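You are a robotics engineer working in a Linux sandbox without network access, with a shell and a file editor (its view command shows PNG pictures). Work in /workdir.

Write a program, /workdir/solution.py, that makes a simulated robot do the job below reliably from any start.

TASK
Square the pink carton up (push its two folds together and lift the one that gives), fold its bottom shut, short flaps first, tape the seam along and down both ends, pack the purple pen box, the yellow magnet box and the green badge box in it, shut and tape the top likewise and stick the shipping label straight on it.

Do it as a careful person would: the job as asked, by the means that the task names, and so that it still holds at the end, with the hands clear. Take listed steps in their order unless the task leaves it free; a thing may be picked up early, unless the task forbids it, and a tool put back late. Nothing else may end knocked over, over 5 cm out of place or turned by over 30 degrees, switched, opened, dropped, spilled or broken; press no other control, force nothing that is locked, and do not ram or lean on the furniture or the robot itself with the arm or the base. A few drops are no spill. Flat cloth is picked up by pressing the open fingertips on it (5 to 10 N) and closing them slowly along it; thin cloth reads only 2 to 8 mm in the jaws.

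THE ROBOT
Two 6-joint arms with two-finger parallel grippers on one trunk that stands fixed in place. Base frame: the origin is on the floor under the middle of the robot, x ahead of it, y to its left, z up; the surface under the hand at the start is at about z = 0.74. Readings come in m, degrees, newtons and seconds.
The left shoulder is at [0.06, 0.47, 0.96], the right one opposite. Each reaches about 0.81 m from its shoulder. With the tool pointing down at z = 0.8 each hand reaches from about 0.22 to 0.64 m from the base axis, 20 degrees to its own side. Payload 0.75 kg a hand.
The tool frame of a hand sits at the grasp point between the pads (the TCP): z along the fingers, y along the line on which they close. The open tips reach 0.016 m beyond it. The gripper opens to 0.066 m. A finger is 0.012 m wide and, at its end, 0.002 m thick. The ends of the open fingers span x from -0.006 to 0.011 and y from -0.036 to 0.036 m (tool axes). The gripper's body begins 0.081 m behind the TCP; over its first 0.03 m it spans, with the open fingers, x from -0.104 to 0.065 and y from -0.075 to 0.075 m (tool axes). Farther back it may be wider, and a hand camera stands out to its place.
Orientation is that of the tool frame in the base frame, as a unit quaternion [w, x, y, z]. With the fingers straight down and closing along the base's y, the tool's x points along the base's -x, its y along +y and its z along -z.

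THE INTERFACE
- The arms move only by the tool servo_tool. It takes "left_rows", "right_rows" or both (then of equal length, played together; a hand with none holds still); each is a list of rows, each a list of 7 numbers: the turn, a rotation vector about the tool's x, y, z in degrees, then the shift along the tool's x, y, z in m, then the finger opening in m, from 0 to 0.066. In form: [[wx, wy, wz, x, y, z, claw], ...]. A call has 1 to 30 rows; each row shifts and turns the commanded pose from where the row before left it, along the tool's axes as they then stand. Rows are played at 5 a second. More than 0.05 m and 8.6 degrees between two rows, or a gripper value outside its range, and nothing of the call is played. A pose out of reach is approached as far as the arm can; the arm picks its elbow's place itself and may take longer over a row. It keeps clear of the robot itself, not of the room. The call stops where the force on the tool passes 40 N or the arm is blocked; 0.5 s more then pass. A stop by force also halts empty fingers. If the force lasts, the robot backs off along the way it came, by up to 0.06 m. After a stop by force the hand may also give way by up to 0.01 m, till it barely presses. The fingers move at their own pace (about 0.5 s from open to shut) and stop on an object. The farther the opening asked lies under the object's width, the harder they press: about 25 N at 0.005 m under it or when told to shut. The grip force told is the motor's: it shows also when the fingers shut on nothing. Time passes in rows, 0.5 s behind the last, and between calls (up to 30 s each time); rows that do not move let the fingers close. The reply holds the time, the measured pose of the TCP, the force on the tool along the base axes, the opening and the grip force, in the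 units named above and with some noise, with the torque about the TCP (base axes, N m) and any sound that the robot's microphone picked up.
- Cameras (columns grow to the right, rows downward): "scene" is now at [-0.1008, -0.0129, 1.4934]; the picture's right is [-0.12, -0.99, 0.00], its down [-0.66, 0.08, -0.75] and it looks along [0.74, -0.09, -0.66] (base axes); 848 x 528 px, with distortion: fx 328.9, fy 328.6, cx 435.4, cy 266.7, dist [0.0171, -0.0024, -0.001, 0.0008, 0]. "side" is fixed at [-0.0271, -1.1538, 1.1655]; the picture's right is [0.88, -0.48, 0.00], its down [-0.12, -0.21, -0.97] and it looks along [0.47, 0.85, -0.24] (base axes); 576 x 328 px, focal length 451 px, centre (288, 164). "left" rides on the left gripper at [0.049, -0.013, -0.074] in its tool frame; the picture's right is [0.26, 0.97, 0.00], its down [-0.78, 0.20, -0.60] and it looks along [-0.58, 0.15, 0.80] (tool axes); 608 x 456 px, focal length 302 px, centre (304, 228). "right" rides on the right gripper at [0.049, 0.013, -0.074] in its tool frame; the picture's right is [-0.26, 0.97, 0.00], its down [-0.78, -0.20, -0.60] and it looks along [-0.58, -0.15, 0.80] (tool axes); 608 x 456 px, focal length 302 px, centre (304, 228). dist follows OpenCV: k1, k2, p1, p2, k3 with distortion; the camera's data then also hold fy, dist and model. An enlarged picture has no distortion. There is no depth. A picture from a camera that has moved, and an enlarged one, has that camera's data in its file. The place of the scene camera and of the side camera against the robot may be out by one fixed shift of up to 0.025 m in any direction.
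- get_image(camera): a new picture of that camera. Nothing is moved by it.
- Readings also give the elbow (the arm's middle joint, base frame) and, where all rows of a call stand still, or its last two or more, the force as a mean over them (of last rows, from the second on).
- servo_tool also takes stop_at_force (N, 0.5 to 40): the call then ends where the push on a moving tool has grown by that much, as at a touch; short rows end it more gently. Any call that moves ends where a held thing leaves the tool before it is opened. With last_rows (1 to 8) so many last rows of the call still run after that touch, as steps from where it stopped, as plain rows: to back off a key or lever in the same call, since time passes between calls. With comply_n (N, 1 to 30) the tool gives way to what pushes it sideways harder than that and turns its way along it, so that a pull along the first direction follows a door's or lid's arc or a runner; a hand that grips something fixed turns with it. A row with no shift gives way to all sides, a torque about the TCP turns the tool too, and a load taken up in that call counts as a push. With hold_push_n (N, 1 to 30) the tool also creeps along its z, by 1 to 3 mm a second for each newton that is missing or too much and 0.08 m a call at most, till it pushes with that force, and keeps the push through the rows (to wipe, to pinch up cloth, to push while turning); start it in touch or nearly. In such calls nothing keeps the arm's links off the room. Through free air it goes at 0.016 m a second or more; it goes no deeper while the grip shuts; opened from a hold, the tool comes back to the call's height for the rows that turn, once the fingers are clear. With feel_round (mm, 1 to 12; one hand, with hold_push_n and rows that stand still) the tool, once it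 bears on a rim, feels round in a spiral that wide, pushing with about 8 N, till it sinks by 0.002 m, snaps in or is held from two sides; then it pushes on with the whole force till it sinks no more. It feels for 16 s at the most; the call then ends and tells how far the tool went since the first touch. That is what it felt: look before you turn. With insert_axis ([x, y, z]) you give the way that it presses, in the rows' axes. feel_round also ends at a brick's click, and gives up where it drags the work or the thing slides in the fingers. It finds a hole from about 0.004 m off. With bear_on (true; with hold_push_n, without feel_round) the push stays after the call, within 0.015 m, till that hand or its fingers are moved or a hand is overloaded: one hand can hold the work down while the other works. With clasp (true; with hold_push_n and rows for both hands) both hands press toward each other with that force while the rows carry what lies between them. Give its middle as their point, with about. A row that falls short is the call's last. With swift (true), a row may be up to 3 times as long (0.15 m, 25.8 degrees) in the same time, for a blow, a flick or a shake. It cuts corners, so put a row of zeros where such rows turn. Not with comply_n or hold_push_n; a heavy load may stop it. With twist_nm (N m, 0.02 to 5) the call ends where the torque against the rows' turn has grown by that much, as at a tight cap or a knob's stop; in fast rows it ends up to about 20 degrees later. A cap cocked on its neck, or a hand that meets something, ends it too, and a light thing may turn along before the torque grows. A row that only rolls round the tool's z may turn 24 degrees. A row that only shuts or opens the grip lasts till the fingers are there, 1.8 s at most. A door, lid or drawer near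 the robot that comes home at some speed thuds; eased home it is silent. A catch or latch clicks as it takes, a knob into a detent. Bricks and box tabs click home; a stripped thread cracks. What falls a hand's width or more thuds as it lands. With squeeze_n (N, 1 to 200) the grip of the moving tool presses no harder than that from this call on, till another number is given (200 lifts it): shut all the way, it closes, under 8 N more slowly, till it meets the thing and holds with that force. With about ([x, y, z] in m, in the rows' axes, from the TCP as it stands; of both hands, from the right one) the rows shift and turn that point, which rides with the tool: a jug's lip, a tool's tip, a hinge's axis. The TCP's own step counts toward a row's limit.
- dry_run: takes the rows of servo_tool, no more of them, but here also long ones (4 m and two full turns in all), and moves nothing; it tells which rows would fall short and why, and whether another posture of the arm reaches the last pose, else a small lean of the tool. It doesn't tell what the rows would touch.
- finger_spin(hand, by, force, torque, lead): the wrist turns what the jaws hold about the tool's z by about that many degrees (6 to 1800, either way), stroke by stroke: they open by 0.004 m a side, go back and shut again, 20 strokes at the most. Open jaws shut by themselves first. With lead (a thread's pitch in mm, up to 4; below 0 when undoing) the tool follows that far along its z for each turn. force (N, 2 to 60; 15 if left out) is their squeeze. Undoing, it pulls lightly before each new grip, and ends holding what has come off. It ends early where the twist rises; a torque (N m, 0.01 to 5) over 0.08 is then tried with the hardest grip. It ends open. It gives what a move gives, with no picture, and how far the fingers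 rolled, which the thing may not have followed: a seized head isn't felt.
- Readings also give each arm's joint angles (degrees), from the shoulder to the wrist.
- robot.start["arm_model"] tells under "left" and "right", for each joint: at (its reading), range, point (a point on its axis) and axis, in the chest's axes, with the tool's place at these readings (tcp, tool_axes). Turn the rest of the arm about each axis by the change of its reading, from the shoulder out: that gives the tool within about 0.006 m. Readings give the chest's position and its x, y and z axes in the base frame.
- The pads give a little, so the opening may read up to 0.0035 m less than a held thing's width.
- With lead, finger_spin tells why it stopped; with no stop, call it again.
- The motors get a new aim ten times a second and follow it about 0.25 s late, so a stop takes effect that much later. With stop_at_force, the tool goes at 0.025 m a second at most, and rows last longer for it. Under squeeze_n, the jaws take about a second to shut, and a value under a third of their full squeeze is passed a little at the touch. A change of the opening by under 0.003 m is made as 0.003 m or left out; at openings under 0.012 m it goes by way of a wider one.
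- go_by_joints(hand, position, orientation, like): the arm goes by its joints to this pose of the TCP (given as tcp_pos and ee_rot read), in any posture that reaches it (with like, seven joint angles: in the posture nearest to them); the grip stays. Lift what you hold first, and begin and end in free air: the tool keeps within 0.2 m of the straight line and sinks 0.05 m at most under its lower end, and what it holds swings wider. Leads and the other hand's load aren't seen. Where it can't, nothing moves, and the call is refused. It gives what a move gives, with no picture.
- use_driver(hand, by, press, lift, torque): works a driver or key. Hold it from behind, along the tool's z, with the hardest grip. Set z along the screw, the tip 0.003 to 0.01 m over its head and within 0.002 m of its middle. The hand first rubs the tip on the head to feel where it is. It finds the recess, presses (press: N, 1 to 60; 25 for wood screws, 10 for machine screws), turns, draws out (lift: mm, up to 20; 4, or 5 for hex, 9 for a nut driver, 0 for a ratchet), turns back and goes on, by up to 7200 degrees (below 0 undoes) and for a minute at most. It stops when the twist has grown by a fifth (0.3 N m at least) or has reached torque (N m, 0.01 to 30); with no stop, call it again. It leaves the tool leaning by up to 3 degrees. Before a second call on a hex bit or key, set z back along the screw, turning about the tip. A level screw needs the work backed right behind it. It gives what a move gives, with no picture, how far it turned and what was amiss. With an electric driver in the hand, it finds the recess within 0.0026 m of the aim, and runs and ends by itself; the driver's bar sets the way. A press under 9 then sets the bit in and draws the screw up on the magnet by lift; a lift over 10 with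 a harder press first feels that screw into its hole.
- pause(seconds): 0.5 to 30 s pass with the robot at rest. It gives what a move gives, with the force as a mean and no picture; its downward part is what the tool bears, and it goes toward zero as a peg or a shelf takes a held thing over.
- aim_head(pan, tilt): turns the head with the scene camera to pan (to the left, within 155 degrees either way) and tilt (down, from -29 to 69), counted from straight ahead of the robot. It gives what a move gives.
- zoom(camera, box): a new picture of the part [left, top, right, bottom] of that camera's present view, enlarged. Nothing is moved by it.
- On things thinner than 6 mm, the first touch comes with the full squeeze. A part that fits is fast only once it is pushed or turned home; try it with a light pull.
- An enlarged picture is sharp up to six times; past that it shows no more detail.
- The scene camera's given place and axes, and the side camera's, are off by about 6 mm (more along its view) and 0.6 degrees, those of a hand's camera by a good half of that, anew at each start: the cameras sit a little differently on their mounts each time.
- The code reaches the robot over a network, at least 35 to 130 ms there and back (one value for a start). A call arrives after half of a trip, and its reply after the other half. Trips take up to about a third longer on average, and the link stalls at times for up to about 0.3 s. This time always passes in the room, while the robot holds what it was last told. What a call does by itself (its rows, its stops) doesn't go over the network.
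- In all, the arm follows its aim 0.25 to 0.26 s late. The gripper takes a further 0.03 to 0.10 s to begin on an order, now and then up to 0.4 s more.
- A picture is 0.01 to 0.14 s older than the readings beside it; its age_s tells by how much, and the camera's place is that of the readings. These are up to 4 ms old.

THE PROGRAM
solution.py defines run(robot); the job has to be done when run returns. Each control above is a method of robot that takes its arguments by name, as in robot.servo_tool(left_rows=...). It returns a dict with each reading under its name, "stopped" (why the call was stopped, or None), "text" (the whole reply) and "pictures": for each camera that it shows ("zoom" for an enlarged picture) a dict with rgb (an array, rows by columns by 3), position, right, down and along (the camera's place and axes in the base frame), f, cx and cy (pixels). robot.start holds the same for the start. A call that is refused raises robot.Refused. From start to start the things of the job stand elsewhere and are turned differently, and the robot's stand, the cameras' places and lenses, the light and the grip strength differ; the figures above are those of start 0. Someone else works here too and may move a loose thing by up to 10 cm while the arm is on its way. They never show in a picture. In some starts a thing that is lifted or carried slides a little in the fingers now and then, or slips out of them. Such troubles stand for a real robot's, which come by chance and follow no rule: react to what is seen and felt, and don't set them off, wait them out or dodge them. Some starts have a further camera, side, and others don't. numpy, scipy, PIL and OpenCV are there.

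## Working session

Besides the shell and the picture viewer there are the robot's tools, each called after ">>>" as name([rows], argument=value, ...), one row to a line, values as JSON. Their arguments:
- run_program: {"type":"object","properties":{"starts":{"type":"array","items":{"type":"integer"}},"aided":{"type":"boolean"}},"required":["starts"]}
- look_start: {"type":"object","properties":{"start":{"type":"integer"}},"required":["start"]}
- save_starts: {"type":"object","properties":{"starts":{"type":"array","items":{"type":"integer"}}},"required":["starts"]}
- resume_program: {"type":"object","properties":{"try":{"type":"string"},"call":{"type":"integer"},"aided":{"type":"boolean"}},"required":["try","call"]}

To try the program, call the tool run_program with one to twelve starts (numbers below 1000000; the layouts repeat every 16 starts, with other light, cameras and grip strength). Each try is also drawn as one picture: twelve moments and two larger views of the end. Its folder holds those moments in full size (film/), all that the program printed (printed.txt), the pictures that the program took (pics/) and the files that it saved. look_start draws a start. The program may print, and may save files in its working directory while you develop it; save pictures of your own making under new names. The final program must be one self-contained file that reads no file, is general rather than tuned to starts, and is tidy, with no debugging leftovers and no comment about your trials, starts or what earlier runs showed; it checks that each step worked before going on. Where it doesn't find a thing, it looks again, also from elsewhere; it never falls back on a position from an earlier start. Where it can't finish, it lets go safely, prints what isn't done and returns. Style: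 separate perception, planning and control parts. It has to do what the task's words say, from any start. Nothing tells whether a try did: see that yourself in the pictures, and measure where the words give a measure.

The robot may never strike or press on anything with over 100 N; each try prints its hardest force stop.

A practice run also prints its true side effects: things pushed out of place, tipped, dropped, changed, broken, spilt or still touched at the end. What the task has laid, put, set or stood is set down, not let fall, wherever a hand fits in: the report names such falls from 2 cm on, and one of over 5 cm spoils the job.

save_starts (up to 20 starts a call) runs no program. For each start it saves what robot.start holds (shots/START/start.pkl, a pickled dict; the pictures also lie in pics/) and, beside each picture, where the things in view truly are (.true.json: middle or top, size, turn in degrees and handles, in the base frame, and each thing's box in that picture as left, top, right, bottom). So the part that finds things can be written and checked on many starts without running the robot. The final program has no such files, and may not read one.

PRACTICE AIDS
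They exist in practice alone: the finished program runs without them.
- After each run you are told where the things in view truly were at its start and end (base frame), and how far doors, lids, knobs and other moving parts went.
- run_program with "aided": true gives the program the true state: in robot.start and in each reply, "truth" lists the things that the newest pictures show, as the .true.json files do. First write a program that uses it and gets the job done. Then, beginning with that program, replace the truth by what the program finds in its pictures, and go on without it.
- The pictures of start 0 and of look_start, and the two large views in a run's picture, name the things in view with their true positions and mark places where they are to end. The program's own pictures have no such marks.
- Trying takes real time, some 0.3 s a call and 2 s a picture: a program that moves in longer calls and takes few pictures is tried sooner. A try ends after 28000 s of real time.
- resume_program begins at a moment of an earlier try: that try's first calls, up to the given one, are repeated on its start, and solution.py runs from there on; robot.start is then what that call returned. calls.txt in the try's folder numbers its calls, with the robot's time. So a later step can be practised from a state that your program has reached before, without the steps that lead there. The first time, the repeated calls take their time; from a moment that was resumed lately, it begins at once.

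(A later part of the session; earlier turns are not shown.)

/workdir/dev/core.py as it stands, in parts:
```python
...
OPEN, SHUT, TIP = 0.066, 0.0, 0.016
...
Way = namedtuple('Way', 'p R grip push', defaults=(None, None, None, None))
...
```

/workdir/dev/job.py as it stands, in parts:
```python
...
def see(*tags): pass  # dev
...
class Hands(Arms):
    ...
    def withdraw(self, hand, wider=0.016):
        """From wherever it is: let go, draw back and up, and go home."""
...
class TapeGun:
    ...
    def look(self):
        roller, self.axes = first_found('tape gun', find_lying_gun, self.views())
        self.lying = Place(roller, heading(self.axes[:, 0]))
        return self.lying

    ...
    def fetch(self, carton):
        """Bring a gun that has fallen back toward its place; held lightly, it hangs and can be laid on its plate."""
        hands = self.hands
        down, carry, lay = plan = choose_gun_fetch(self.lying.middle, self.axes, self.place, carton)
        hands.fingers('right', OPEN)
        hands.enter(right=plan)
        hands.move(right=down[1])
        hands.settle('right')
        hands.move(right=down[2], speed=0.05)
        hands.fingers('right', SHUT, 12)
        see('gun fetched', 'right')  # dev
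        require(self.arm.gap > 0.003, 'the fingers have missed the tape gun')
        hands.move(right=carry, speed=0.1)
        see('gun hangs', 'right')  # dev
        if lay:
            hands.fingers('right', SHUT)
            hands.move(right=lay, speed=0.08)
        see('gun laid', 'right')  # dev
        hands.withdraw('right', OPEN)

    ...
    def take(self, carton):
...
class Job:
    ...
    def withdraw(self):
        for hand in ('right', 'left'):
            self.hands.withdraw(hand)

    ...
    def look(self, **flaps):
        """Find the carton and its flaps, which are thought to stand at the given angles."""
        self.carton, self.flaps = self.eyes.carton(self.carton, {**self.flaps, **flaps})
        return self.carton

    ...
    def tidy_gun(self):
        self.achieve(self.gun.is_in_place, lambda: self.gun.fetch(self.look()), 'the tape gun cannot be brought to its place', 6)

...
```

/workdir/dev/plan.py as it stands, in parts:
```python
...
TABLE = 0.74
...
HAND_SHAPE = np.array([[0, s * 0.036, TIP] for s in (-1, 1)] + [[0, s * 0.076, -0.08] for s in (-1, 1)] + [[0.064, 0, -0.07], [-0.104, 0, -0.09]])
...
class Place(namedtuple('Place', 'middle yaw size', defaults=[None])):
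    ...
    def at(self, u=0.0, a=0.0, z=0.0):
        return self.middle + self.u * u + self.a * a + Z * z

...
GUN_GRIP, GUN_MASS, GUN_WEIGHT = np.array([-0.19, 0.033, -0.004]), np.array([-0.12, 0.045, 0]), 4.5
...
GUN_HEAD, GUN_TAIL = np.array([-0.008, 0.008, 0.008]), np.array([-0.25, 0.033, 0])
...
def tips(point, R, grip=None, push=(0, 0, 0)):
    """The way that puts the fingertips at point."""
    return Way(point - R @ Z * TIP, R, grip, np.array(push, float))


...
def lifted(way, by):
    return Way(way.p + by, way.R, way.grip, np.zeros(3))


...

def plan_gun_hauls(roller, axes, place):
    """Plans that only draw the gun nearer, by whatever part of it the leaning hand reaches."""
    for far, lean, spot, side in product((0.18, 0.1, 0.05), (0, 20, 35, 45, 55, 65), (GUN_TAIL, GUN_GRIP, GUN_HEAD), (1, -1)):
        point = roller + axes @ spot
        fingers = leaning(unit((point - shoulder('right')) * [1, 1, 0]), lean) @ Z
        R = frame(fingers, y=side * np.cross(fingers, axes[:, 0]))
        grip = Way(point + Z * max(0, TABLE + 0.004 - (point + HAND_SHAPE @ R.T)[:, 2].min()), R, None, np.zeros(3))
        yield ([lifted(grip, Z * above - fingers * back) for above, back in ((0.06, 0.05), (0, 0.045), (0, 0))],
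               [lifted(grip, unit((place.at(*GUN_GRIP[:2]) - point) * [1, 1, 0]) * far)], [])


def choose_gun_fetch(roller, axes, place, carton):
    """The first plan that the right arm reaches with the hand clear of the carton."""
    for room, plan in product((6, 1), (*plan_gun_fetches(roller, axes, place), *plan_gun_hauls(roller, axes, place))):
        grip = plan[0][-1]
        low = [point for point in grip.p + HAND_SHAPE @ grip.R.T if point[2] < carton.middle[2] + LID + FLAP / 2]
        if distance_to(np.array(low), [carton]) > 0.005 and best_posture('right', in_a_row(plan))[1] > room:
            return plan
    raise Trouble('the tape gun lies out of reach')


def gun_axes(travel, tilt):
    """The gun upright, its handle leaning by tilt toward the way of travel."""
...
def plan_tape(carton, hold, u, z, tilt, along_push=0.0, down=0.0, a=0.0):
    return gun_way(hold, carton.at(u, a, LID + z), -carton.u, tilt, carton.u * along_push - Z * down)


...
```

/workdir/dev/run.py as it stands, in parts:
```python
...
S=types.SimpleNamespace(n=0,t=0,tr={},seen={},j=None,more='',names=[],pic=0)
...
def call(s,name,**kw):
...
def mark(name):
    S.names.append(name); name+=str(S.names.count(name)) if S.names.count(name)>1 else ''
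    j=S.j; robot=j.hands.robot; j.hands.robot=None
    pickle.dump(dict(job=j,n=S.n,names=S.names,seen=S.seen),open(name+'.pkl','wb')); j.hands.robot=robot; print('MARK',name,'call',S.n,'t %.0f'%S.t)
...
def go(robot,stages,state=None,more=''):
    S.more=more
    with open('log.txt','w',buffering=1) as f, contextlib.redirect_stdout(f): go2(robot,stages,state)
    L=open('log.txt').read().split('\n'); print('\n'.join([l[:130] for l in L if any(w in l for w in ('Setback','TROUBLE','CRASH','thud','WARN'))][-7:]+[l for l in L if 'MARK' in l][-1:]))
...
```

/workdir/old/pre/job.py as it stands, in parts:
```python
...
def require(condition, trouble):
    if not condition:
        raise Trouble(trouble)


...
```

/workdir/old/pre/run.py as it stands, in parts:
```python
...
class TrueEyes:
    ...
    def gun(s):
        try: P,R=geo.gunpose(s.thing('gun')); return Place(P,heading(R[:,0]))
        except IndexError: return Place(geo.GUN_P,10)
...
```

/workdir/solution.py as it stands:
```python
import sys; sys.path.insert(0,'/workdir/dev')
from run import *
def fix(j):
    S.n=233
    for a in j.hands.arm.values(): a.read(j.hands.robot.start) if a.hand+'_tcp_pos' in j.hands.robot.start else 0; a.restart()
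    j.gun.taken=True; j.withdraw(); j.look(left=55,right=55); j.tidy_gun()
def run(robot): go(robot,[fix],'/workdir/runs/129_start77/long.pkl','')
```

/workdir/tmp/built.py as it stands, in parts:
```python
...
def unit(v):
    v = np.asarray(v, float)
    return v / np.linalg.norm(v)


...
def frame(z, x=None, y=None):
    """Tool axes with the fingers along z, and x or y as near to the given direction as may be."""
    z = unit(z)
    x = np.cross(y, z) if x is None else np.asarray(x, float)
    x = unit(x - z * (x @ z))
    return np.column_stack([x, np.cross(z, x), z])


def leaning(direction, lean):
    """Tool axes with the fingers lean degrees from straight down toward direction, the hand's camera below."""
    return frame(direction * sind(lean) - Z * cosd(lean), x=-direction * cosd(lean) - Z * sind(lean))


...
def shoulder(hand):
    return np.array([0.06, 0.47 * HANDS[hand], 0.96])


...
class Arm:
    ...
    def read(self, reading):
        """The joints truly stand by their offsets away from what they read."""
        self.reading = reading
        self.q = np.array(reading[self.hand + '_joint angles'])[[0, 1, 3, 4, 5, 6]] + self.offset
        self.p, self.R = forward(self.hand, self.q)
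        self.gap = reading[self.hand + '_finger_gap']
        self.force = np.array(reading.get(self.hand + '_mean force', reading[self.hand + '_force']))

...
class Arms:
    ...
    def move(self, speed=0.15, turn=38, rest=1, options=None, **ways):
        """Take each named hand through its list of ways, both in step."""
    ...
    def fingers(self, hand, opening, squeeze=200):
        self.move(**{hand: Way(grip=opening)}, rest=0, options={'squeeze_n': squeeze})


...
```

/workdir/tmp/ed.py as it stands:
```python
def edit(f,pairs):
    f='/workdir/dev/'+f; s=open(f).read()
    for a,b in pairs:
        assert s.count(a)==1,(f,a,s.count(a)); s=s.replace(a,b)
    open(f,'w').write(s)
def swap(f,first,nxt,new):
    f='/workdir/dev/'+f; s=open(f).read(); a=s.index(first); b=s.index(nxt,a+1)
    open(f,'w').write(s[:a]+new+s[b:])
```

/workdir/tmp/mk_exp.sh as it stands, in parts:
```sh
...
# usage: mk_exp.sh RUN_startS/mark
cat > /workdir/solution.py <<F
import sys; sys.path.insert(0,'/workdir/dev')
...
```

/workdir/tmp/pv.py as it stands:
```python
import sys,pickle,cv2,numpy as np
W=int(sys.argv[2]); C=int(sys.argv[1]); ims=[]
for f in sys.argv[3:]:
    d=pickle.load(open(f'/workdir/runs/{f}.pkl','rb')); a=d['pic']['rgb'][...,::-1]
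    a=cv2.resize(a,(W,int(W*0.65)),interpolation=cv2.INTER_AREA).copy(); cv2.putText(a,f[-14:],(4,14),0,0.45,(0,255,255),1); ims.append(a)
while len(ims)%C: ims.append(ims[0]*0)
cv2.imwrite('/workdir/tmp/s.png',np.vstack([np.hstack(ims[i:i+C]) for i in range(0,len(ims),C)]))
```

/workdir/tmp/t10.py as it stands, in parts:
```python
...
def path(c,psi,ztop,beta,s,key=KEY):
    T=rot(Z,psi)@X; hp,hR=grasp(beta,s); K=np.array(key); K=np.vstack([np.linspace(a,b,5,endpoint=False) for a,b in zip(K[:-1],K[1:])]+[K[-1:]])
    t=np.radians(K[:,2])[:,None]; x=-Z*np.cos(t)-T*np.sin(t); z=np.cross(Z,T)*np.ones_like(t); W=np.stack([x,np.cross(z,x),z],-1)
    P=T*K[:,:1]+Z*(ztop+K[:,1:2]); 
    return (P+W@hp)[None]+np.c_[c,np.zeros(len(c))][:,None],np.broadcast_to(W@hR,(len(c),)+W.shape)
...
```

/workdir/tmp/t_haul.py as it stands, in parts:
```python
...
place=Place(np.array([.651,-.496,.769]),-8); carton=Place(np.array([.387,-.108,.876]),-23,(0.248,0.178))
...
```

>>> resume_program(try="129_start77", call=233, aided=true)

```text
start 77: the program ran to its end; ended at 435 s after 51 calls; force stops 0; side effects: order gun on the floor; picture: runs/132_start77/film.png
truly, at the start (base frame, m): pink carton middle [0.47, -0.055, 0.742], turned -90.0 degrees; purple pen box middle [0.456, 0.25, 0.755], turned 31.0 degrees; pink carton inside top [0.425, -0.055, 0.828], turned -90.0 degrees; yellow magnet box middle [0.355, 0.136, 0.756], turned 7.0 degrees; green badge box middle [0.515, 0.128, 0.758], turned -87.0 degrees; shipping label middle [0.6, 0.17, 0.815], turned -90.0 degrees; pink carton left bottom flap middle [0.38, -0.02, 0.749], turned to 0.0 degrees (shut 90.0, open 0.0); pink carton front bottom flap middle [0.376, -0.055, 0.742], turned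 to 0.0 degrees (shut 90.0, open 0.0); pink carton left wall middle [0.47, -0.02, 0.749], turned to 2.0 degrees (shut 90.0, open 0.0); pink carton back bottom flap middle [0.376, -0.225, 0.752], turned to 0.0 degrees (shut 90.0, open 0.0); pink carton back wall middle [0.47, -0.225, 0.752], turned to 178.0 degrees (shut 90.0, open 0.0); pink carton left top flap middle [0.56, -0.02, 0.749], turned to 0.0 degrees (shut 90.0, open 0.0); pink carton front top flap middle [0.564, -0.055, 0.742], turned to 0.0 degrees (shut 90.0, open 0.0); pink carton back top flap middle [0.564, -0.225, 0.752], turned to 0.0 degrees (shut 90.0, open 0.0); label feeder middle [0.626, 0.17, 0.777], turned -90.0 degrees
truly, at the end (base frame, m): pink carton middle [0.354, -0.187, 0.876], turned -23.0 degrees; purple pen box middle [0.514, 0.271, 0.755], turned 30.0 degrees; pink carton inside top [0.389, -0.108, 0.921], turned -23.0 degrees; yellow magnet box middle [0.416, 0.348, 0.756], turned -15.0 degrees; green badge box middle [0.495, 0.428, 0.758], turned -105.0 degrees; shipping label middle [0.6, 0.17, 0.815], turned -90.0 degrees; pink carton front bottom flap middle [0.368, -0.156, 0.953], turned to 53.4 degrees (shut 90.0, open 0.0); pink carton right bottom flap middle [0.465, -0.139, 0.918], turned to 96.6 degrees (shut 90.0, open 0.0); pink carton right wall middle [0.504, -0.157, 0.876], turned to 87.8 degrees (shut 90.0, open 0.0); pink carton front top flap middle [0.355, -0.186, 0.783], turned to 1.3 degrees (shut 90.0, open 0.0); pink carton left bottom flap middle [0.319, -0.079, 0.923], turned to 90.6 degrees (shut 90.0, open 0.0); pink carton back bottom flap middle [0.415, -0.062, 0.953], turned to 53.5 degrees (shut 90.0, open 0.0)
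truly, parts that move: pink carton left bottom flap turns from 90 (shut) to 0 (open) degrees: 0 at the start, 0 to 91.4 on the way, 90.6 at the end; pink carton front bottom flap turns from 90 (shut) to 0 (open) degrees: 0 at the start, 0 to 90.3 on the way, 53.4 at the end; pink carton left wall turns from 90 (shut) to 0 (open) degrees: 2 at the start, 2 to 87.8 on the way, 87.8 at the end; pink carton back bottom flap turns from 90 (shut) to 0 (open) degrees: 0 at the start, 0 to 90.4 on the way, 53.5 at the end; pink carton back wall turns from 90 (shut) to 0 (open) degrees: 178 at the start, 92.2 to 178 on the way, 92.2 at the end; pink carton left top flap turns from 90 (shut) to 0 (open) degrees: 0 at the start, 0 to 0 on the way, 0 at the end; pink carton front top flap turns from 90 (shut) to 0 (open) degrees: 0 at the start, 0 to 2.8 on the way, 1.3 at the end; pink carton back top flap turns from 90 (shut) to 0 (open) degrees: 0 at the start, 0 to 0 on the way, 0 at the end
   NOTE thud, thud
Setback: the fingers have missed the tape gun
TROUBLE fix the tape gun is not to be seen
```

```bash
cd /workdir; grep -v -E "room|true |carton \[" runs/132_start77/log.txt | cut -c1-200 | head -30; ls runs/132_start77 runs/132_start77/pics | head -50 | tr '\n' ' '
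```

```text
   REFUSED go_by_joints
   REFUSED go_by_joints
   gun misfit [0.29, 1.36, 0.48, 0.2] [ 0.302 -0.528  0.752] [0.1 1.  0. ]
   NOTE thud, thud
   gun fetched   R [ 499 -681  740] miss [-4 -1 -3] F [-1  0  2] gap 0.0 call 252
Setback: the fingers have missed the tape gun
TROUBLE fix the tape gun is not to be seen
runs/132_start77: calls.txt film film.png log.txt pics printed.txt solution.py v242.pkl v243.pkl v244.pkl v253.pkl v258.pkl v259.pkl v262.pkl v266.pkl v271.pkl v276.pkl v281.pkl  runs/132_start77/pics: 282_zoom.json 282_zoom.png 283_zoom.json 283_zoom.png 284_zoom.json 284_zoom.png 294_zoom.json 294_zoom.png 299_zoom.json 299_zoom.png 300_zoom.json 300_zoom.png 302_scene.json 302_scene.png 303_zoom.json 303_zoom.png 307_right.json 307_right.png 312_right.json 312_right.png 317_right.json 317_right.png 322_right.json 322_right.png 
```

View /workdir/runs/132_start77/film.png

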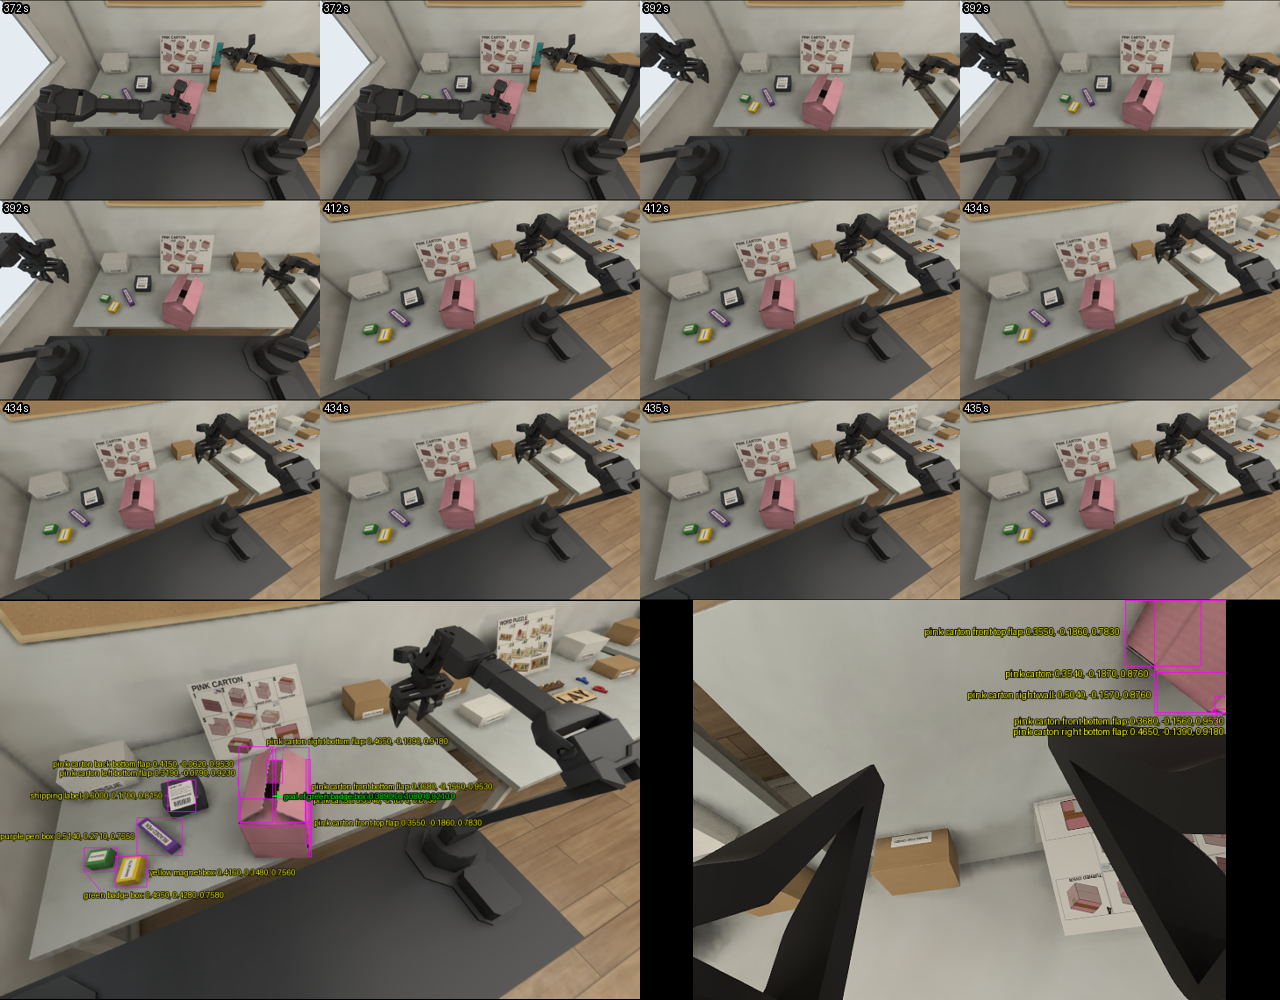

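```bash
cd /workdir; python3 tmp/pv.py 2 620 132_start77/v242 132_start77/v244 132_start77/v253 132_start77/v266; sed -n 228,256p runs/132_start77/calls.txt | tr '\n' ';'
```

```text
228 359.2 s servo_tool;229 360.8 s servo_tool;230 362.2 s servo_tool;231 367.4 s servo_tool;232 371.4 s servo_tool;233 375.0 s servo_tool;234 376.8 s go_by_joints;235 378.5 s go_by_joints;236 381.3 s go_by_joints;237 382.2 s servo_tool;238 385.0 s servo_tool;239 387.2 s go_by_joints;240 387.3 s zoom;241 387.7 s zoom;242 389.0 s zoom;243 390.6 s servo_tool;244 392.4 s go_by_joints;245 393.4 s servo_tool;246 394.3 s servo_tool;247 395.7 s servo_tool;248 396.6 s servo_tool;249 398.2 s servo_tool;250 401.9 s servo_tool;251 402.0 s zoom;252 403.3 s servo_tool;253 407.5 s servo_tool;254 409.4 s go_by_joints;255 410.2 s go_by_joints;256 410.2 s zoom;
```

View /workdir/tmp/s.png

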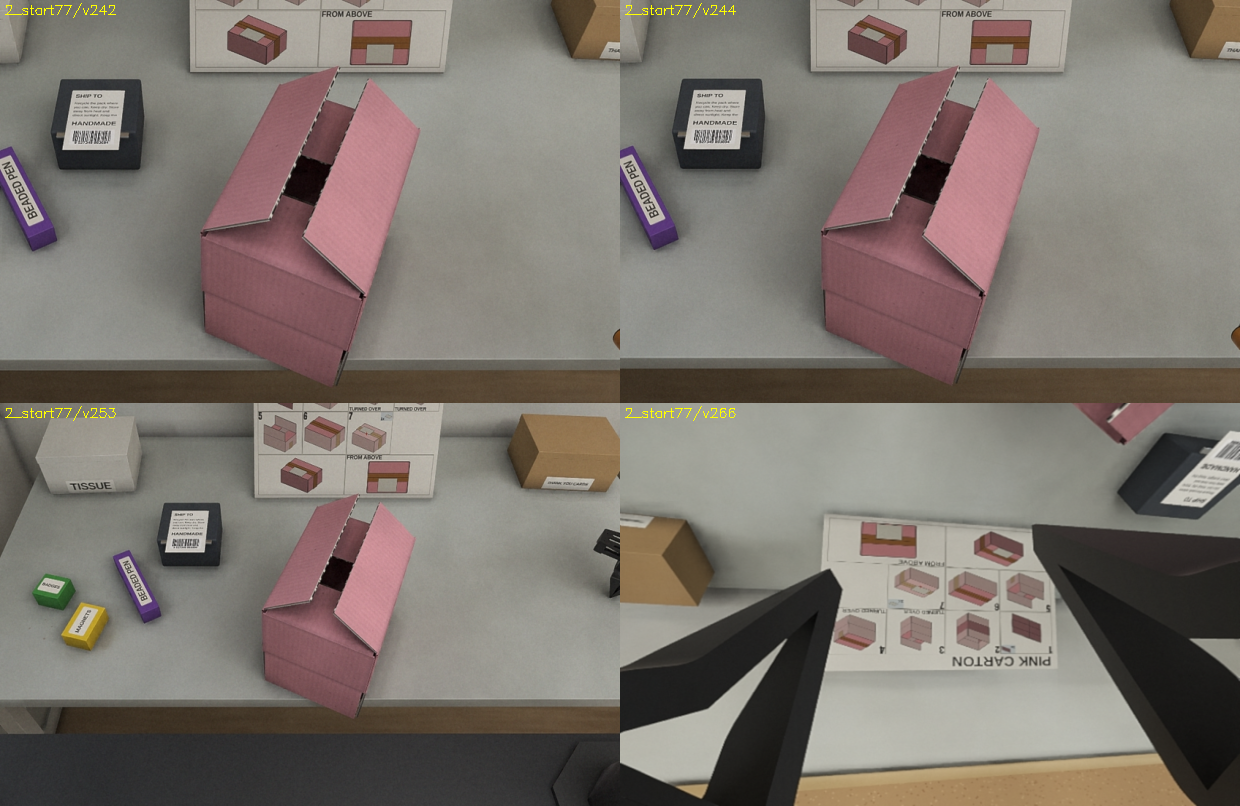

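```bash
cd /workdir; sed -i 's/S.n=233/S.n=238/; s/j.withdraw(); //' solution.py; python3 - <<'EOF'
s=open('/workdir/solution.py').read()
s=s.replace("j.gun.taken=True; ","j.gun.taken=True; j.gun.hold=None\n    for a in j.hands.arm.values(): a.contact,a.load,a.grip=Z*TIP,[],OPEN\n    ")
open('/workdir/solution.py','w').write(s)
EOF
cat solution.py
```

```text
import sys; sys.path.insert(0,'/workdir/dev')
from run import *
def fix(j):
    S.n=238
    for a in j.hands.arm.values(): a.read(j.hands.robot.start) if a.hand+'_tcp_pos' in j.hands.robot.start else 0; a.restart()
    j.gun.taken=True; j.gun.hold=None
    for a in j.hands.arm.values(): a.contact,a.load,a.grip=Z*TIP,[],OPEN
    j.look(left=55,right=55); j.tidy_gun()
def run(robot): go(robot,[fix],'/workdir/runs/129_start77/long.pkl','')
```

>>> resume_program(try="129_start77", call=238, aided=true)

```text
start 77: the program ran to its end; ended at 439 s after 53 calls; force stops 0; side effects: order gun on the floor; picture: runs/133_start77/film.png
truly, at the start (base frame, m): pink carton middle [0.47, -0.055, 0.742], turned -90.0 degrees; purple pen box middle [0.456, 0.25, 0.755], turned 31.0 degrees; pink carton inside top [0.425, -0.055, 0.828], turned -90.0 degrees; yellow magnet box middle [0.355, 0.136, 0.756], turned 7.0 degrees; green badge box middle [0.515, 0.128, 0.758], turned -87.0 degrees; shipping label middle [0.6, 0.17, 0.815], turned -90.0 degrees; pink carton left bottom flap middle [0.38, -0.02, 0.749], turned to 0.0 degrees (shut 90.0, open 0.0); pink carton front bottom flap middle [0.376, -0.055, 0.742], turned to 0.0 degrees (shut 90.0, open 0.0); pink carton left wall middle [0.47, -0.02, 0.749], turned to 2.0 degrees (shut 90.0, open 0.0); pink carton back bottom flap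 middle [0.376, -0.225, 0.752], turned to 0.0 degrees (shut 90.0, open 0.0); pink carton back wall middle [0.47, -0.225, 0.752], turned to 178.0 degrees (shut 90.0, open 0.0); pink carton left top flap middle [0.56, -0.02, 0.749], turned to 0.0 degrees (shut 90.0, open 0.0); pink carton front top flap middle [0.564, -0.055, 0.742], turned to 0.0 degrees (shut 90.0, open 0.0); pink carton back top flap middle [0.564, -0.225, 0.752], turned to 0.0 degrees (shut 90.0, open 0.0); label feeder middle [0.626, 0.17, 0.777], turned -90.0 degrees
truly, at the end (base frame, m): pink carton middle [0.303, -0.179, 0.876], turned -36.0 degrees; purple pen box middle [0.514, 0.271, 0.755], turned 30.0 degrees; pink carton inside top [0.354, -0.109, 0.921], turned -36.0 degrees; yellow magnet box middle [0.416, 0.348, 0.756], turned -15.0 degrees; green badge box middle [0.495, 0.428, 0.758], turned -105.0 degrees; shipping label middle [0.6, 0.17, 0.815], turned -90.0 degrees; pink carton front bottom flap middle [0.323, -0.151, 0.953], turned to 53.4 degrees (shut 90.0, open 0.0); pink carton right bottom flap middle [0.421, -0.156, 0.918], turned to 96.6 degrees (shut 90.0, open 0.0); pink carton right wall middle [0.455, -0.183, 0.876], turned to 87.7 degrees (shut 90.0, open 0.0); pink carton front top flap middle [0.303, -0.178, 0.783], turned to 1.3 degrees (shut 90.0, open 0.0); pink carton back bottom flap middle [0.39, -0.071, 0.953], turned to 53.4 degrees (shut 90.0, open 0.0); pink carton right top flap middle [0.455, -0.183, 0.787], turned to -0.0 degrees (shut 90.0, open 0.0); pink carton left bottom flap middle [0.292, -0.066, 0.923], turned to 90.5 degrees (shut 90.0, open 0.0)
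truly, parts that move: pink carton left bottom flap turns from 90 (shut) to 0 (open) degrees: 0 at the start, 0 to 91.4 on the way, 90.5 at the end; pink carton front bottom flap turns from 90 (shut) to 0 (open) degrees: 0 at the start, 0 to 90.3 on the way, 53.4 at the end; pink carton left wall turns from 90 (shut) to 0 (open) degrees: 2 at the start, 2 to 87.8 on the way, 87.7 at the end; pink carton back bottom flap turns from 90 (shut) to 0 (open) degrees: 0 at the start, 0 to 90.4 on the way, 53.4 at the end; pink carton back wall turns from 90 (shut) to 0 (open) degrees: 178 at the start, 92.2 to 178 on the way, 92.3 at the end; pink carton left top flap turns from 90 (shut) to 0 (open) degrees: 0 at the start, 0 to 0 on the way, 0 at the end; pink carton front top flap turns from 90 (shut) to 0 (open) degrees: 0 at the start, 0 to 2.8 on the way, 1.3 at the end; pink carton back top flap turns from 90 (shut) to 0 (open) degrees: 0 at the start, 0 to 2 on the way, 1.4 at the end
Setback: the tape gun lies out of reach
   NOTE thud, thud
Setback: the fingers have missed the tape gun
TROUBLE fix the tape gun is not to be seen
```

```bash
cd /workdir; cat > solution.py <<'EOF'
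import sys; sys.path.insert(0,'/workdir/dev')
from run import *
def fix(j):
    g=j.gun; j.hands.withdraw('left'); j.look(left=55,right=55)
    for u,z,tilt,a in ((0.19,-0.044,-15,-0.1),(0.19,-0.06,-25,-0.13),(0.17,-0.04,-30,0),(0.19,-0.1,0,-0.13),(0.16,-0.03,-15,0)):
        print('=== drop',u,z,tilt,a,'call',S.n)
        g.take(j.carton); j.hands.move(right=plan_tape(j.carton,g.hold,u,z,tilt,a=a))
        j.hands.fingers('right',0.05); j.hands.call('pause',seconds=2); g.hold=None; j.withdraw(); mark('drop')
        j.tidy_gun(); j.look()
def run(robot): go(robot,[fix],'/workdir/runs/129_start77/long.pkl','')
EOF
```

```text
(no output)
```

>>> resume_program(try="129_start77", call=223, aided=true)

```text
start 77: the program ran to its end; ended at 384 s after 16 calls; force stops 0; side effects: none; picture: runs/134_start77/film.png
truly, at the start (base frame, m): pink carton middle [0.47, -0.055, 0.742], turned -90.0 degrees; purple pen box middle [0.456, 0.25, 0.755], turned 31.0 degrees; pink carton inside top [0.425, -0.055, 0.828], turned -90.0 degrees; yellow magnet box middle [0.355, 0.136, 0.756], turned 7.0 degrees; green badge box middle [0.515, 0.128, 0.758], turned -87.0 degrees; shipping label middle [0.6, 0.17, 0.815], turned -90.0 degrees; pink carton left bottom flap middle [0.38, -0.02, 0.749], turned to 0.0 degrees (shut 90.0, open 0.0); pink carton front bottom flap middle [0.376, -0.055, 0.742], turned to 0.0 degrees (shut 90.0, open 0.0); pink carton left wall middle [0.47, -0.02, 0.749], turned to 2.0 degrees (shut 90.0, open 0.0); pink carton back bottom flap middle [0.376, -0.225, 0.752], turned to 0.0 degrees (shut 90.0, open 0.0); pink carton back wall middle [0.47, -0.225, 0.752], turned to 178.0 degrees (shut 90.0, open 0.0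); pink carton left top flap middle [0.56, -0.02, 0.749], turned to 0.0 degrees (shut 90.0, open 0.0); pink carton front top flap middle [0.564, -0.055, 0.742], turned to 0.0 degrees (shut 90.0, open 0.0); pink carton back top flap middle [0.564, -0.225, 0.752], turned to 0.0 degrees (shut 90.0, open 0.0); label feeder middle [0.626, 0.17, 0.777], turned -90.0 degrees
truly, at the end (base frame, m): pink carton middle [0.356, -0.187, 0.876], turned -22.0 degrees; purple pen box middle [0.514, 0.271, 0.755], turned 30.0 degrees; pink carton inside top [0.388, -0.107, 0.921], turned -22.0 degrees; yellow magnet box middle [0.416, 0.348, 0.756], turned -15.0 degrees; green badge box middle [0.495, 0.428, 0.758], turned -105.0 degrees; shipping label middle [0.6, 0.17, 0.815], turned -90.0 degrees; pink carton front bottom flap middle [0.369, -0.155, 0.953], turned to 53.4 degrees (shut 90.0, open 0.0); pink carton right bottom flap middle [0.465, -0.136, 0.918], turned to 96.6 degrees (shut 90.0, open 0.0); pink carton front top flap middle [0.356, -0.186, 0.783], turned to 1.6 degrees (shut 90.0, open 0.0); pink carton right wall middle [0.504, -0.153, 0.876], turned to 87.7 degrees (shut 90.0, open 0.0); pink carton left bottom flap middle [0.318, -0.08, 0.923], turned to 90.5 degrees (shut 90.0, open 0.0); pink carton back bottom flap middle [0.414, -0.061, 0.953], turned to 53.3 degrees (shut 90.0, open 0.0)
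truly, parts that move: pink carton left bottom flap turns from 90 (shut) to 0 (open) degrees: 0 at the start, 0 to 148.7 on the way, 90.5 at the end; pink carton front bottom flap turns from 90 (shut) to 0 (open) degrees: 0 at the start, -38.2 to 90.3 on the way, 53.4 at the end; pink carton left wall turns from 90 (shut) to 0 (open) degrees: 2 at the start, 2 to 135 on the way, 87.7 at the end; pink carton back bottom flap turns from 90 (shut) to 0 (open) degrees: 0 at the start, -42.6 to 90.4 on the way, 53.3 at the end; pink carton back wall turns from 90 (shut) to 0 (open) degrees: 178 at the start, 45 to 178 on the way, 92.3 at the end; pink carton left top flap turns from 90 (shut) to 0 (open) degrees: 0 at the start, 0 to 0 on the way, 0 at the end; pink carton front top flap turns from 90 (shut) to 0 (open) degrees: 0 at the start, -0.9 to 3.3 on the way, 1.6 at the end; pink carton back top flap turns from 90 (shut) to 0 (open) degrees: 0 at the start, 0 to 3.2 on the way, 1.8 at the end
   NOTE thud
TROUBLE fix stopped in row 2 (right hand): the held thing left the tool; the commanded pose is now the measured one
```

```bash
cd /workdir; python3 - <<'EOF'
s=open('/workdir/solution.py').read()
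s=s.replace("""        g.take(j.carton); j.hands.move(right=plan_tape(j.carton,g.hold,u,z,tilt,a=a))
        j.hands.fingers('right',0.05); j.hands.call('pause',seconds=2); g.hold=None; j.withdraw(); mark('drop')
""","""        try:
            g.take(j.carton); j.hands.move(right=plan_tape(j.carton,g.hold,u,z,tilt,a=a))
            j.hands.fingers('right',0.05); j.hands.call('pause',seconds=2)
        except Trouble as e: print('slip',e)
        g.hold=None; j.withdraw(); mark('drop')
""")
open('/workdir/solution.py','w').write(s)
EOF
```

```text
(no output)
```

>>> resume_program(try="129_start77", call=223, aided=true)

```text
start 77: the program ran to its end; ended at 546 s after 121 calls; force stops 0; side effects: none; picture: runs/135_start77/film.png
truly, at the start (base frame, m): pink carton middle [0.47, -0.055, 0.742], turned -90.0 degrees; purple pen box middle [0.456, 0.25, 0.755], turned 31.0 degrees; pink carton inside top [0.425, -0.055, 0.828], turned -90.0 degrees; yellow magnet box middle [0.355, 0.136, 0.756], turned 7.0 degrees; green badge box middle [0.515, 0.128, 0.758], turned -87.0 degrees; shipping label middle [0.6, 0.17, 0.815], turned -90.0 degrees; pink carton left bottom flap middle [0.38, -0.02, 0.749], turned to 0.0 degrees (shut 90.0, open 0.0); pink carton front bottom flap middle [0.376, -0.055, 0.742], turned to 0.0 degrees (shut 90.0, open 0.0); pink carton left wall middle [0.47, -0.02, 0.749], turned to 2.0 degrees (shut 90.0, open 0.0); pink carton back bottom flap middle [0.376, -0.225, 0.752], turned to 0.0 degrees (shut 90.0, open 0.0); pink carton back wall middle [0.47, -0.225, 0.752], turned to 178.0 degrees (shut 90.0, open 0.0); pink carton left top flap middle [0.56, -0.02, 0.749], turned to 0.0 degrees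 (shut 90.0, open 0.0); pink carton front top flap middle [0.564, -0.055, 0.742], turned to 0.0 degrees (shut 90.0, open 0.0); pink carton back top flap middle [0.564, -0.225, 0.752], turned to 0.0 degrees (shut 90.0, open 0.0); label feeder middle [0.626, 0.17, 0.777], turned -90.0 degrees
truly, at the end (base frame, m): pink carton middle [0.356, -0.187, 0.876], turned -22.0 degrees; purple pen box middle [0.514, 0.271, 0.755], turned 30.0 degrees; pink carton inside top [0.388, -0.107, 0.921], turned -22.0 degrees; yellow magnet box middle [0.416, 0.348, 0.756], turned -15.0 degrees; green badge box middle [0.495, 0.428, 0.758], turned -105.0 degrees; shipping label middle [0.6, 0.17, 0.815], turned -90.0 degrees; pink carton front bottom flap middle [0.369, -0.155, 0.953], turned to 53.4 degrees (shut 90.0, open 0.0); pink carton right bottom flap middle [0.465, -0.136, 0.918], turned to 96.6 degrees (shut 90.0, open 0.0); pink carton front top flap middle [0.356, -0.186, 0.783], turned to 1.6 degrees (shut 90.0, open 0.0); pink carton right wall middle [0.504, -0.153, 0.876], turned to 87.7 degrees (shut 90.0, open 0.0); pink carton left bottom flap middle [0.318, -0.08, 0.923], turned to 90.5 degrees (shut 90.0, open 0.0); pink carton back bottom flap middle [0.414, -0.061, 0.953], turned to 53.3 degrees (shut 90.0, open 0.0)
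truly, parts that move: pink carton left bottom flap turns from 90 (shut) to 0 (open) degrees: 0 at the start, 0 to 91.4 on the way, 90.5 at the end; pink carton front bottom flap turns from 90 (shut) to 0 (open) degrees: 0 at the start, 0 to 90.3 on the way, 53.4 at the end; pink carton left wall turns from 90 (shut) to 0 (open) degrees: 2 at the start, 2 to 87.8 on the way, 87.7 at the end; pink carton back bottom flap turns from 90 (shut) to 0 (open) degrees: 0 at the start, 0 to 90.4 on the way, 53.3 at the end; pink carton back wall turns from 90 (shut) to 0 (open) degrees: 178 at the start, 92.2 to 178 on the way, 92.3 at the end; pink carton left top flap turns from 90 (shut) to 0 (open) degrees: 0 at the start, 0 to 0 on the way, 0 at the end; pink carton front top flap turns from 90 (shut) to 0 (open) degrees: 0 at the start, 0 to 2.9 on the way, 1.6 at the end; pink carton back top flap turns from 90 (shut) to 0 (open) degrees: 0 at the start, 0 to 2 on the way, 1.8 at the end
Setback: stopped in row 1 (right hand): the held thing left the tool; the commanded pose is now the measured one
Setback: stopped in row 1 (right hand): the held thing left the tool; the commanded pose is now the measured one
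Setback: stopped in row 1 (right hand): the held thing left the tool; the commanded pose is now the measured one
Setback: stopped in row 3 (right hand): the held thing left the tool; the commanded pose is now the measured one
Setback: stopped in row 1 (right hand): the held thing left the tool; the commanded pose is now the measured one
Setback: stopped in row 3 (right hand): the held thing left the tool; the commanded pose is now the measured one
TROUBLE fix the tape gun cannot be brought to its place
MARK drop call 241 t 387
```

```bash
cd /workdir; grep -v -E "room|true |carton \[" runs/135_start77/log.txt | cut -c1-130 | head -40; ls runs/135_start77/*.pkl | tr '\n' ' ' | sed 's#runs/135_start77/##g'
```

```text
=== drop 0.19 -0.044 -15 -0.1 call 227
   gun misfit [0.15] [ 0.65  -0.496  0.769] [0. 0. 1.]
   gun misfit [0.16] [ 0.65  -0.495  0.769] [0. 0. 1.]
   gun gripped   R [ 456 -486  748] miss [-1 -2 -1] F [-1  0  3] gap 22.3 call 234
   NOTE thud
MARK drop call 241 t 387
   gun misfit [1.23, 0.83, 0.9, 1.17, 1.37, 0.93] [ 0.505 -0.362  0.769] [0. 0. 1.]
   gun misfit [0.74, 0.23] [ 0.547 -0.541  0.769] [ 0.  0. -1.]
   STOP call 252 stopped in row 1 (right hand): the held thing left the tool; the commanded pose is now the measured one
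Setback: stopped in row 1 (right hand): the held thing left the tool; the commanded pose is now the measured one
   gun misfit [2.3, 0.94, 0.84, 1.28, 0.88, 0.93] [ 0.694 -0.543  0.769] [0. 0. 1.]
   gun misfit [0.76, 0.22] [ 0.555 -0.533  0.769] [ 0.  0. -1.]
   STOP call 268 stopped in row 1 (right hand): the held thing left the tool; the commanded pose is now the measured one
Setback: stopped in row 1 (right hand): the held thing left the tool; the commanded pose is now the measured one
   gun misfit [2.31, 0.93, 0.84, 1.05, 0.89, 0.88] [ 0.774 -0.444  0.769] [0. 0. 1.]
   gun misfit [0.76, 0.23] [ 0.561 -0.524  0.769] [ 0.  0. -1.]
   gun fetched   R [ 566 -515  742] miss [-2  0 -3] F [0 0 1] gap 27.4 call 284
   STOP call 285 stopped in row 1 (right hand): the held thing left the tool; the commanded pose is now the measured one
Setback: stopped in row 1 (right hand): the held thing left the tool; the commanded pose is now the measured one
   gun misfit [3.02, 2.07, 0.82, 1.74, 0.91, 0.86] [ 0.802 -0.453  0.769] [0. 0. 1.]
   gun misfit [0.75, 0.24] [ 0.585 -0.514  0.769] [ 0.  0. -1.]
   gun fetched   R [ 587 -507  741] miss [-4 -2 -4] F [-1  0  1] gap 20.5 call 301
   STOP call 302 stopped in row 3 (right hand): the held thing left the tool; the commanded pose is now the measured one
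Setback: stopped in row 3 (right hand): the held thing left the tool; the commanded pose is now the measured one
   gun misfit [2.59, 1.71, 0.93, 1.74, 1.08, 0.84] [ 0.691 -0.305  0.752] [0.1 1.  0. ]
   gun misfit [1.11, 1.07, 0.88, 1.28, 0.92, 1.01] [ 0.591 -0.501  0.769] [ 0.  0. -1.]
   STOP call 318 stopped in row 1 (right hand): the held thing left the tool; the commanded pose is now the measured one
Setback: stopped in row 1 (right hand): the held thing left the tool; the commanded pose is now the measured one
   gun misfit [2.38, 1.57, 1.02, 1.58, 2.32, 0.79] [ 0.693 -0.302  0.752] [0.1 1.  0. ]
   gun misfit [1.2, 1.07, 0.86, 1.22, 0.94, 1.01] [ 0.599 -0.494  0.769] [ 0.  0. -1.]
   gun fetched   R [ 606 -488  742] miss [-2 -1 -3] F [0 0 1] gap 20.5 call 334
   STOP call 335 stopped in row 3 (right hand): the held thing left the tool; the commanded pose is now the measured one
Setback: stopped in row 3 (right hand): the held thing left the tool; the commanded pose is now the measured one
   gun misfit [2.23, 1.37, 1.05, 1.42, 2.22, 4.67] [ 0.856 -0.499  0.769] [0. 0. 1.]
   gun misfit [1.22, 1.05, 0.85, 1.23, 0.95, 1.01] [ 0.611 -0.489  0.769] [ 0.  0. -1.]
TROUBLE fix the tape gun cannot be brought to its place
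drop.pkl v227.pkl v228.pkl v230.pkl v242.pkl v243.pkl v244.pkl v253.pkl v258.pkl v259.pkl v260.pkl v269.pkl v274.pkl v275.pkl v276.pkl v286.pkl v291.pkl v292.pkl v293.pkl v303.pkl v308.pkl v309.pkl v310.pkl v319.pkl v324.pkl v325.pkl v326.pkl v336.pkl v341.pkl v342.pkl 
```

```bash
cd /workdir; python3 tmp/pv.py 2 620 135_start77/v244 135_start77/v253 135_start77/v293 135_start77/v342
```

```text
(no output)
```

View /workdir/tmp/s.png

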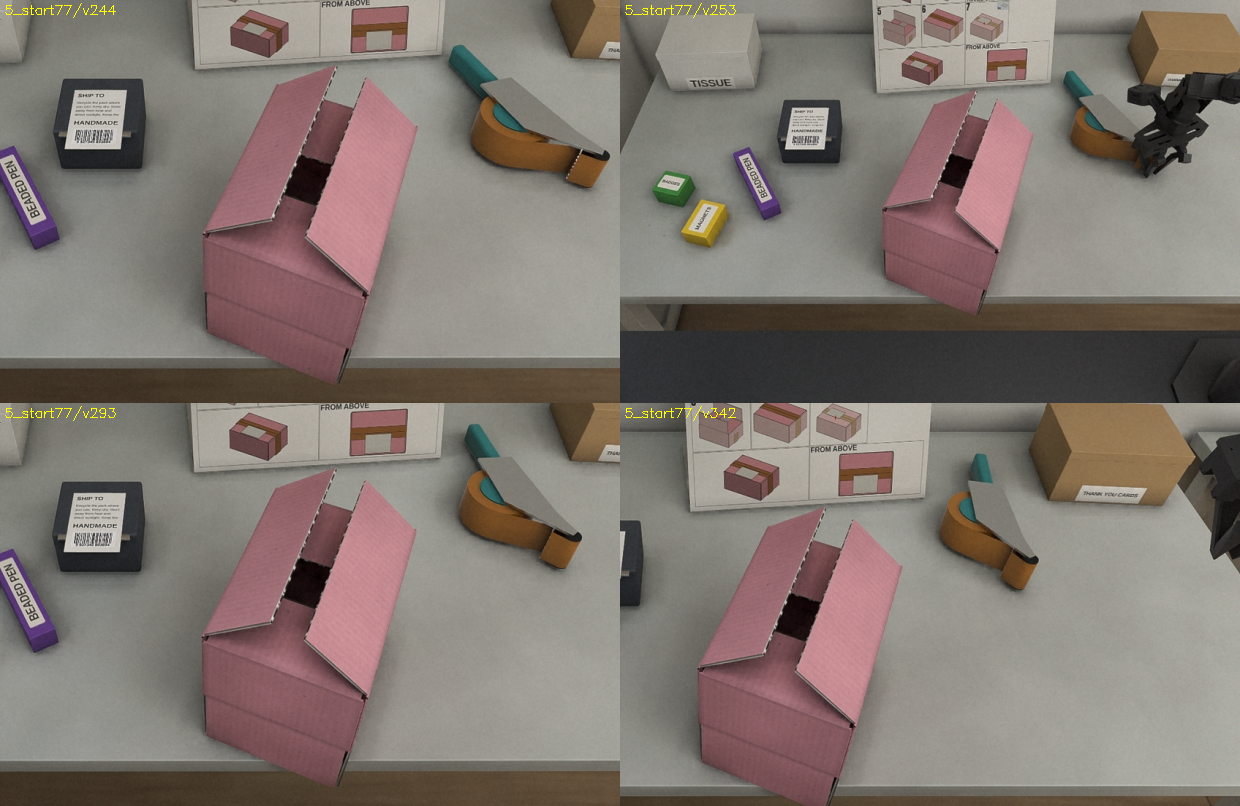

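```bash
cd /workdir; cat > tmp/e1.py <<'EOF'
import sys; sys.path.insert(0,'/workdir/tmp')
from ed import edit, swap
swap('plan.py','def plan_gun_hauls','def choose_gun_fetch','''def plan_gun_hauls(roller, axes, place):
    """Plans that only draw the gun nearer: pressed on its flat side, or pinched by a part that the leaning hand reaches."""
    def outward(point, lean):
        return leaning(unit((point - shoulder('right')) * [1, 1, 0]), lean)

    pull = unit((place.at(*GUN_GRIP) - roller - axes @ GUN_MASS) * [1, 1, 0])
    if abs(axes[2, 2]) > 0.9:
        for lean, x in product((0, 12, 22), (-0.1, -0.07)):
            point = roller + axes @ [x, 0.045, 0] + Z * 0.024
            press = tips(point, outward(point, lean), 0.015, -Z * 10)
            yield ([lifted(press, Z * 0.09), lifted(press, Z * 0.025), press],
                   [press._replace(p=press.p + pull * far, push=press.push + pull * 5) for far in (0.02, 0.14)], [])
    spots = (GUN_TAIL, GUN_GRIP) + (GUN_HEAD,) * int(axes[2, 2] > -0.9)
    for far, lean, spot, side in product((0.18, 0.1, 0.05), (0, 20, 35, 45, 55, 65), spots, (1, -1)):
        point = roller + axes @ spot
        fingers = outward(point, lean) @ Z
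        R = frame(fingers, y=side * np.cross(fingers, axes[:, 0]))
        grip = Way(point + Z * max(0, TABLE + 0.004 - (point + HAND_SHAPE @ R.T)[:, 2].min()), R, None, np.zeros(3))
        yield [lifted(grip, Z * above - fingers * back) for above, back in ((0.06, 0.05), (0, 0.045), (0, 0))], [lifted(grip, pull * far)], []


''')
edit('job.py',[
('''        hands.fingers('right', SHUT, 12)
        see('gun fetched', 'right')  # dev
        require(self.arm.gap > 0.003, 'the fingers have missed the tape gun')
''','''        if down[2].grip is None:
            hands.fingers('right', SHUT, 12)
            require(self.arm.gap > 0.003, 'the fingers have missed the tape gun')
        see('gun fetched', 'right')  # dev
'''),
])
EOF
python3 tmp/e1.py; python3 tmp/t_haul.py | grep -E "NO|^[0-9.]+$"
cat > solution.py <<'EOF'
import sys; sys.path.insert(0,'/workdir/dev')
from run import *
def fix(j):
    g=j.gun; j.tidy_gun(); j.look()
    for u,z,tilt,a in ((0.19,-0.06,-25,-0.13),(0.17,-0.04,-30,0),(0.19,-0.1,0,-0.13),(0.16,-0.03,-15,0)):
        print('=== drop',u,z,tilt,a,'call',S.n)
        try:
            g.take(j.carton); j.hands.move(right=plan_tape(j.carton,g.hold,u,z,tilt,a=a))
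            j.hands.fingers('right',0.05); j.hands.call('pause',seconds=2)
        except Trouble as e: print('slip',e)
        g.hold=None; j.withdraw(); mark('drop')
        j.tidy_gun(); j.look()
def run(robot): go(robot,[fix],'/workdir/runs/135_start77/drop.pkl','')
EOF
sed -n 239,242p runs/135_start77/calls.txt
```

```text
1 [ 0.803 -0.139] -174 NO [np.float64(0.95), np.float64(0.9), np.float64(0.72)]
1 [ 0.816 -0.306] -117 NO [np.float64(0.89), np.float64(0.85), np.float64(0.77)]
1 [ 0.771 -0.257] 173 NO [np.float64(0.88), np.float64(0.82), np.float64(0.66)]
1 [ 0.819 -0.524] -94 NO [np.float64(0.81), np.float64(0.8), np.float64(0.83)]
3 [ 0.845 -0.119] 131 NO [np.float64(0.93), np.float64(0.9), np.float64(0.87)]
1 [ 0.78  -0.543] -170 NO [np.float64(0.87), np.float64(0.82), np.float64(0.66)]
3.6445953845977783
239 382.5 s pause
240 386.3 s go_by_joints
241 387.1 s go_by_joints
242 387.1 s zoom
```

>>> resume_program(try="135_start77", call=241, aided=true)

```text
start 77: the program ran to its end; ended at 906 s after 313 calls; force stops 0; side effects: none; picture: runs/136_start77/film.png
truly, at the start (base frame, m): pink carton middle [0.47, -0.055, 0.742], turned -90.0 degrees; purple pen box middle [0.456, 0.25, 0.755], turned 31.0 degrees; pink carton inside top [0.425, -0.055, 0.828], turned -90.0 degrees; yellow magnet box middle [0.355, 0.136, 0.756], turned 7.0 degrees; green badge box middle [0.515, 0.128, 0.758], turned -87.0 degrees; shipping label middle [0.6, 0.17, 0.815], turned -90.0 degrees; pink carton left bottom flap middle [0.38, -0.02, 0.749], turned to 0.0 degrees (shut 90.0, open 0.0); pink carton front bottom flap middle [0.376, -0.055, 0.742], turned to 0.0 degrees (shut 90.0, open 0.0); pink carton left wall middle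 [0.47, -0.02, 0.749], turned to 2.0 degrees (shut 90.0, open 0.0); pink carton back bottom flap middle [0.376, -0.225, 0.752], turned to 0.0 degrees (shut 90.0, open 0.0); pink carton back wall middle [0.47, -0.225, 0.752], turned to 178.0 degrees (shut 90.0, open 0.0); pink carton left top flap middle [0.56, -0.02, 0.749], turned to 0.0 degrees (shut 90.0, open 0.0); pink carton front top flap middle [0.564, -0.055, 0.742], turned to 0.0 degrees (shut 90.0, open 0.0); pink carton back top flap middle [0.564, -0.225, 0.752], turned to 0.0 degrees (shut 90.0, open 0.0); label feeder middle [0.626, 0.17, 0.777], turned -90.0 degrees
truly, at the end (base frame, m): pink carton middle [0.341, -0.181, 0.876], turned -23.0 degrees; purple pen box middle [0.514, 0.271, 0.755], turned 30.0 degrees; pink carton inside top [0.375, -0.101, 0.921], turned -23.0 degrees; yellow magnet box middle [0.416, 0.348, 0.756], turned -15.0 degrees; green badge box middle [0.495, 0.428, 0.758], turned -105.0 degrees; shipping label middle [0.6, 0.17, 0.815], turned -90.0 degrees; pink carton front bottom flap middle [0.355, -0.15, 0.953], turned to 53.2 degrees (shut 90.0, open 0.0); teal tape gun middle [0.495, -0.464, 0.769], turned 9.0 degrees; pink carton right bottom flap middle [0.451, -0.132, 0.918], turned to 96.4 degrees (shut 90.0, open 0.0); pink carton right wall middle [0.49, -0.149, 0.876], turned to 87.7 degrees (shut 90.0, open 0.0); pink carton front top flap middle [0.342, -0.181, 0.783], turned to 1.3 degrees (shut 90.0, open 0.0); pink carton left bottom flap middle [0.304, -0.074, 0.923], turned to 90.5 degrees (shut 90.0, open 0.0); pink carton back bottom flap middle [0.401, -0.056, 0.953], turned to 53.1 degrees (shut 90.0, open 0.0)
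truly, parts that move: pink carton left bottom flap turns from 90 (shut) to 0 (open) degrees: 0 at the start, 0 to 91.4 on the way, 90.5 at the end; pink carton front bottom flap turns from 90 (shut) to 0 (open) degrees: 0 at the start, 0 to 90.3 on the way, 53.2 at the end; pink carton left wall turns from 90 (shut) to 0 (open) degrees: 2 at the start, 2 to 87.8 on the way, 87.7 at the end; pink carton back bottom flap turns from 90 (shut) to 0 (open) degrees: 0 at the start, 0 to 90.4 on the way, 53.1 at the end; pink carton back wall turns from 90 (shut) to 0 (open) degrees: 178 at the start, 92.2 to 178 on the way, 92.3 at the end; pink carton left top flap turns from 90 (shut) to 0 (open) degrees: 0 at the start, 0 to 0 on the way, 0 at the end; pink carton front top flap turns from 90 (shut) to 0 (open) degrees: 0 at the start, 0 to 2.9 on the way, 1.3 at the end; pink carton back top flap turns from 90 (shut) to 0 (open) degrees: 0 at the start, 0 to 1.8 on the way, 1.4 at the end
   NOTE thud
   NOTE thud
Setback: stopped in row 1 (right hand): the held thing left the tool; the commanded pose is now the measured one
   NOTE thud
MARK fix call 554 t 906
```

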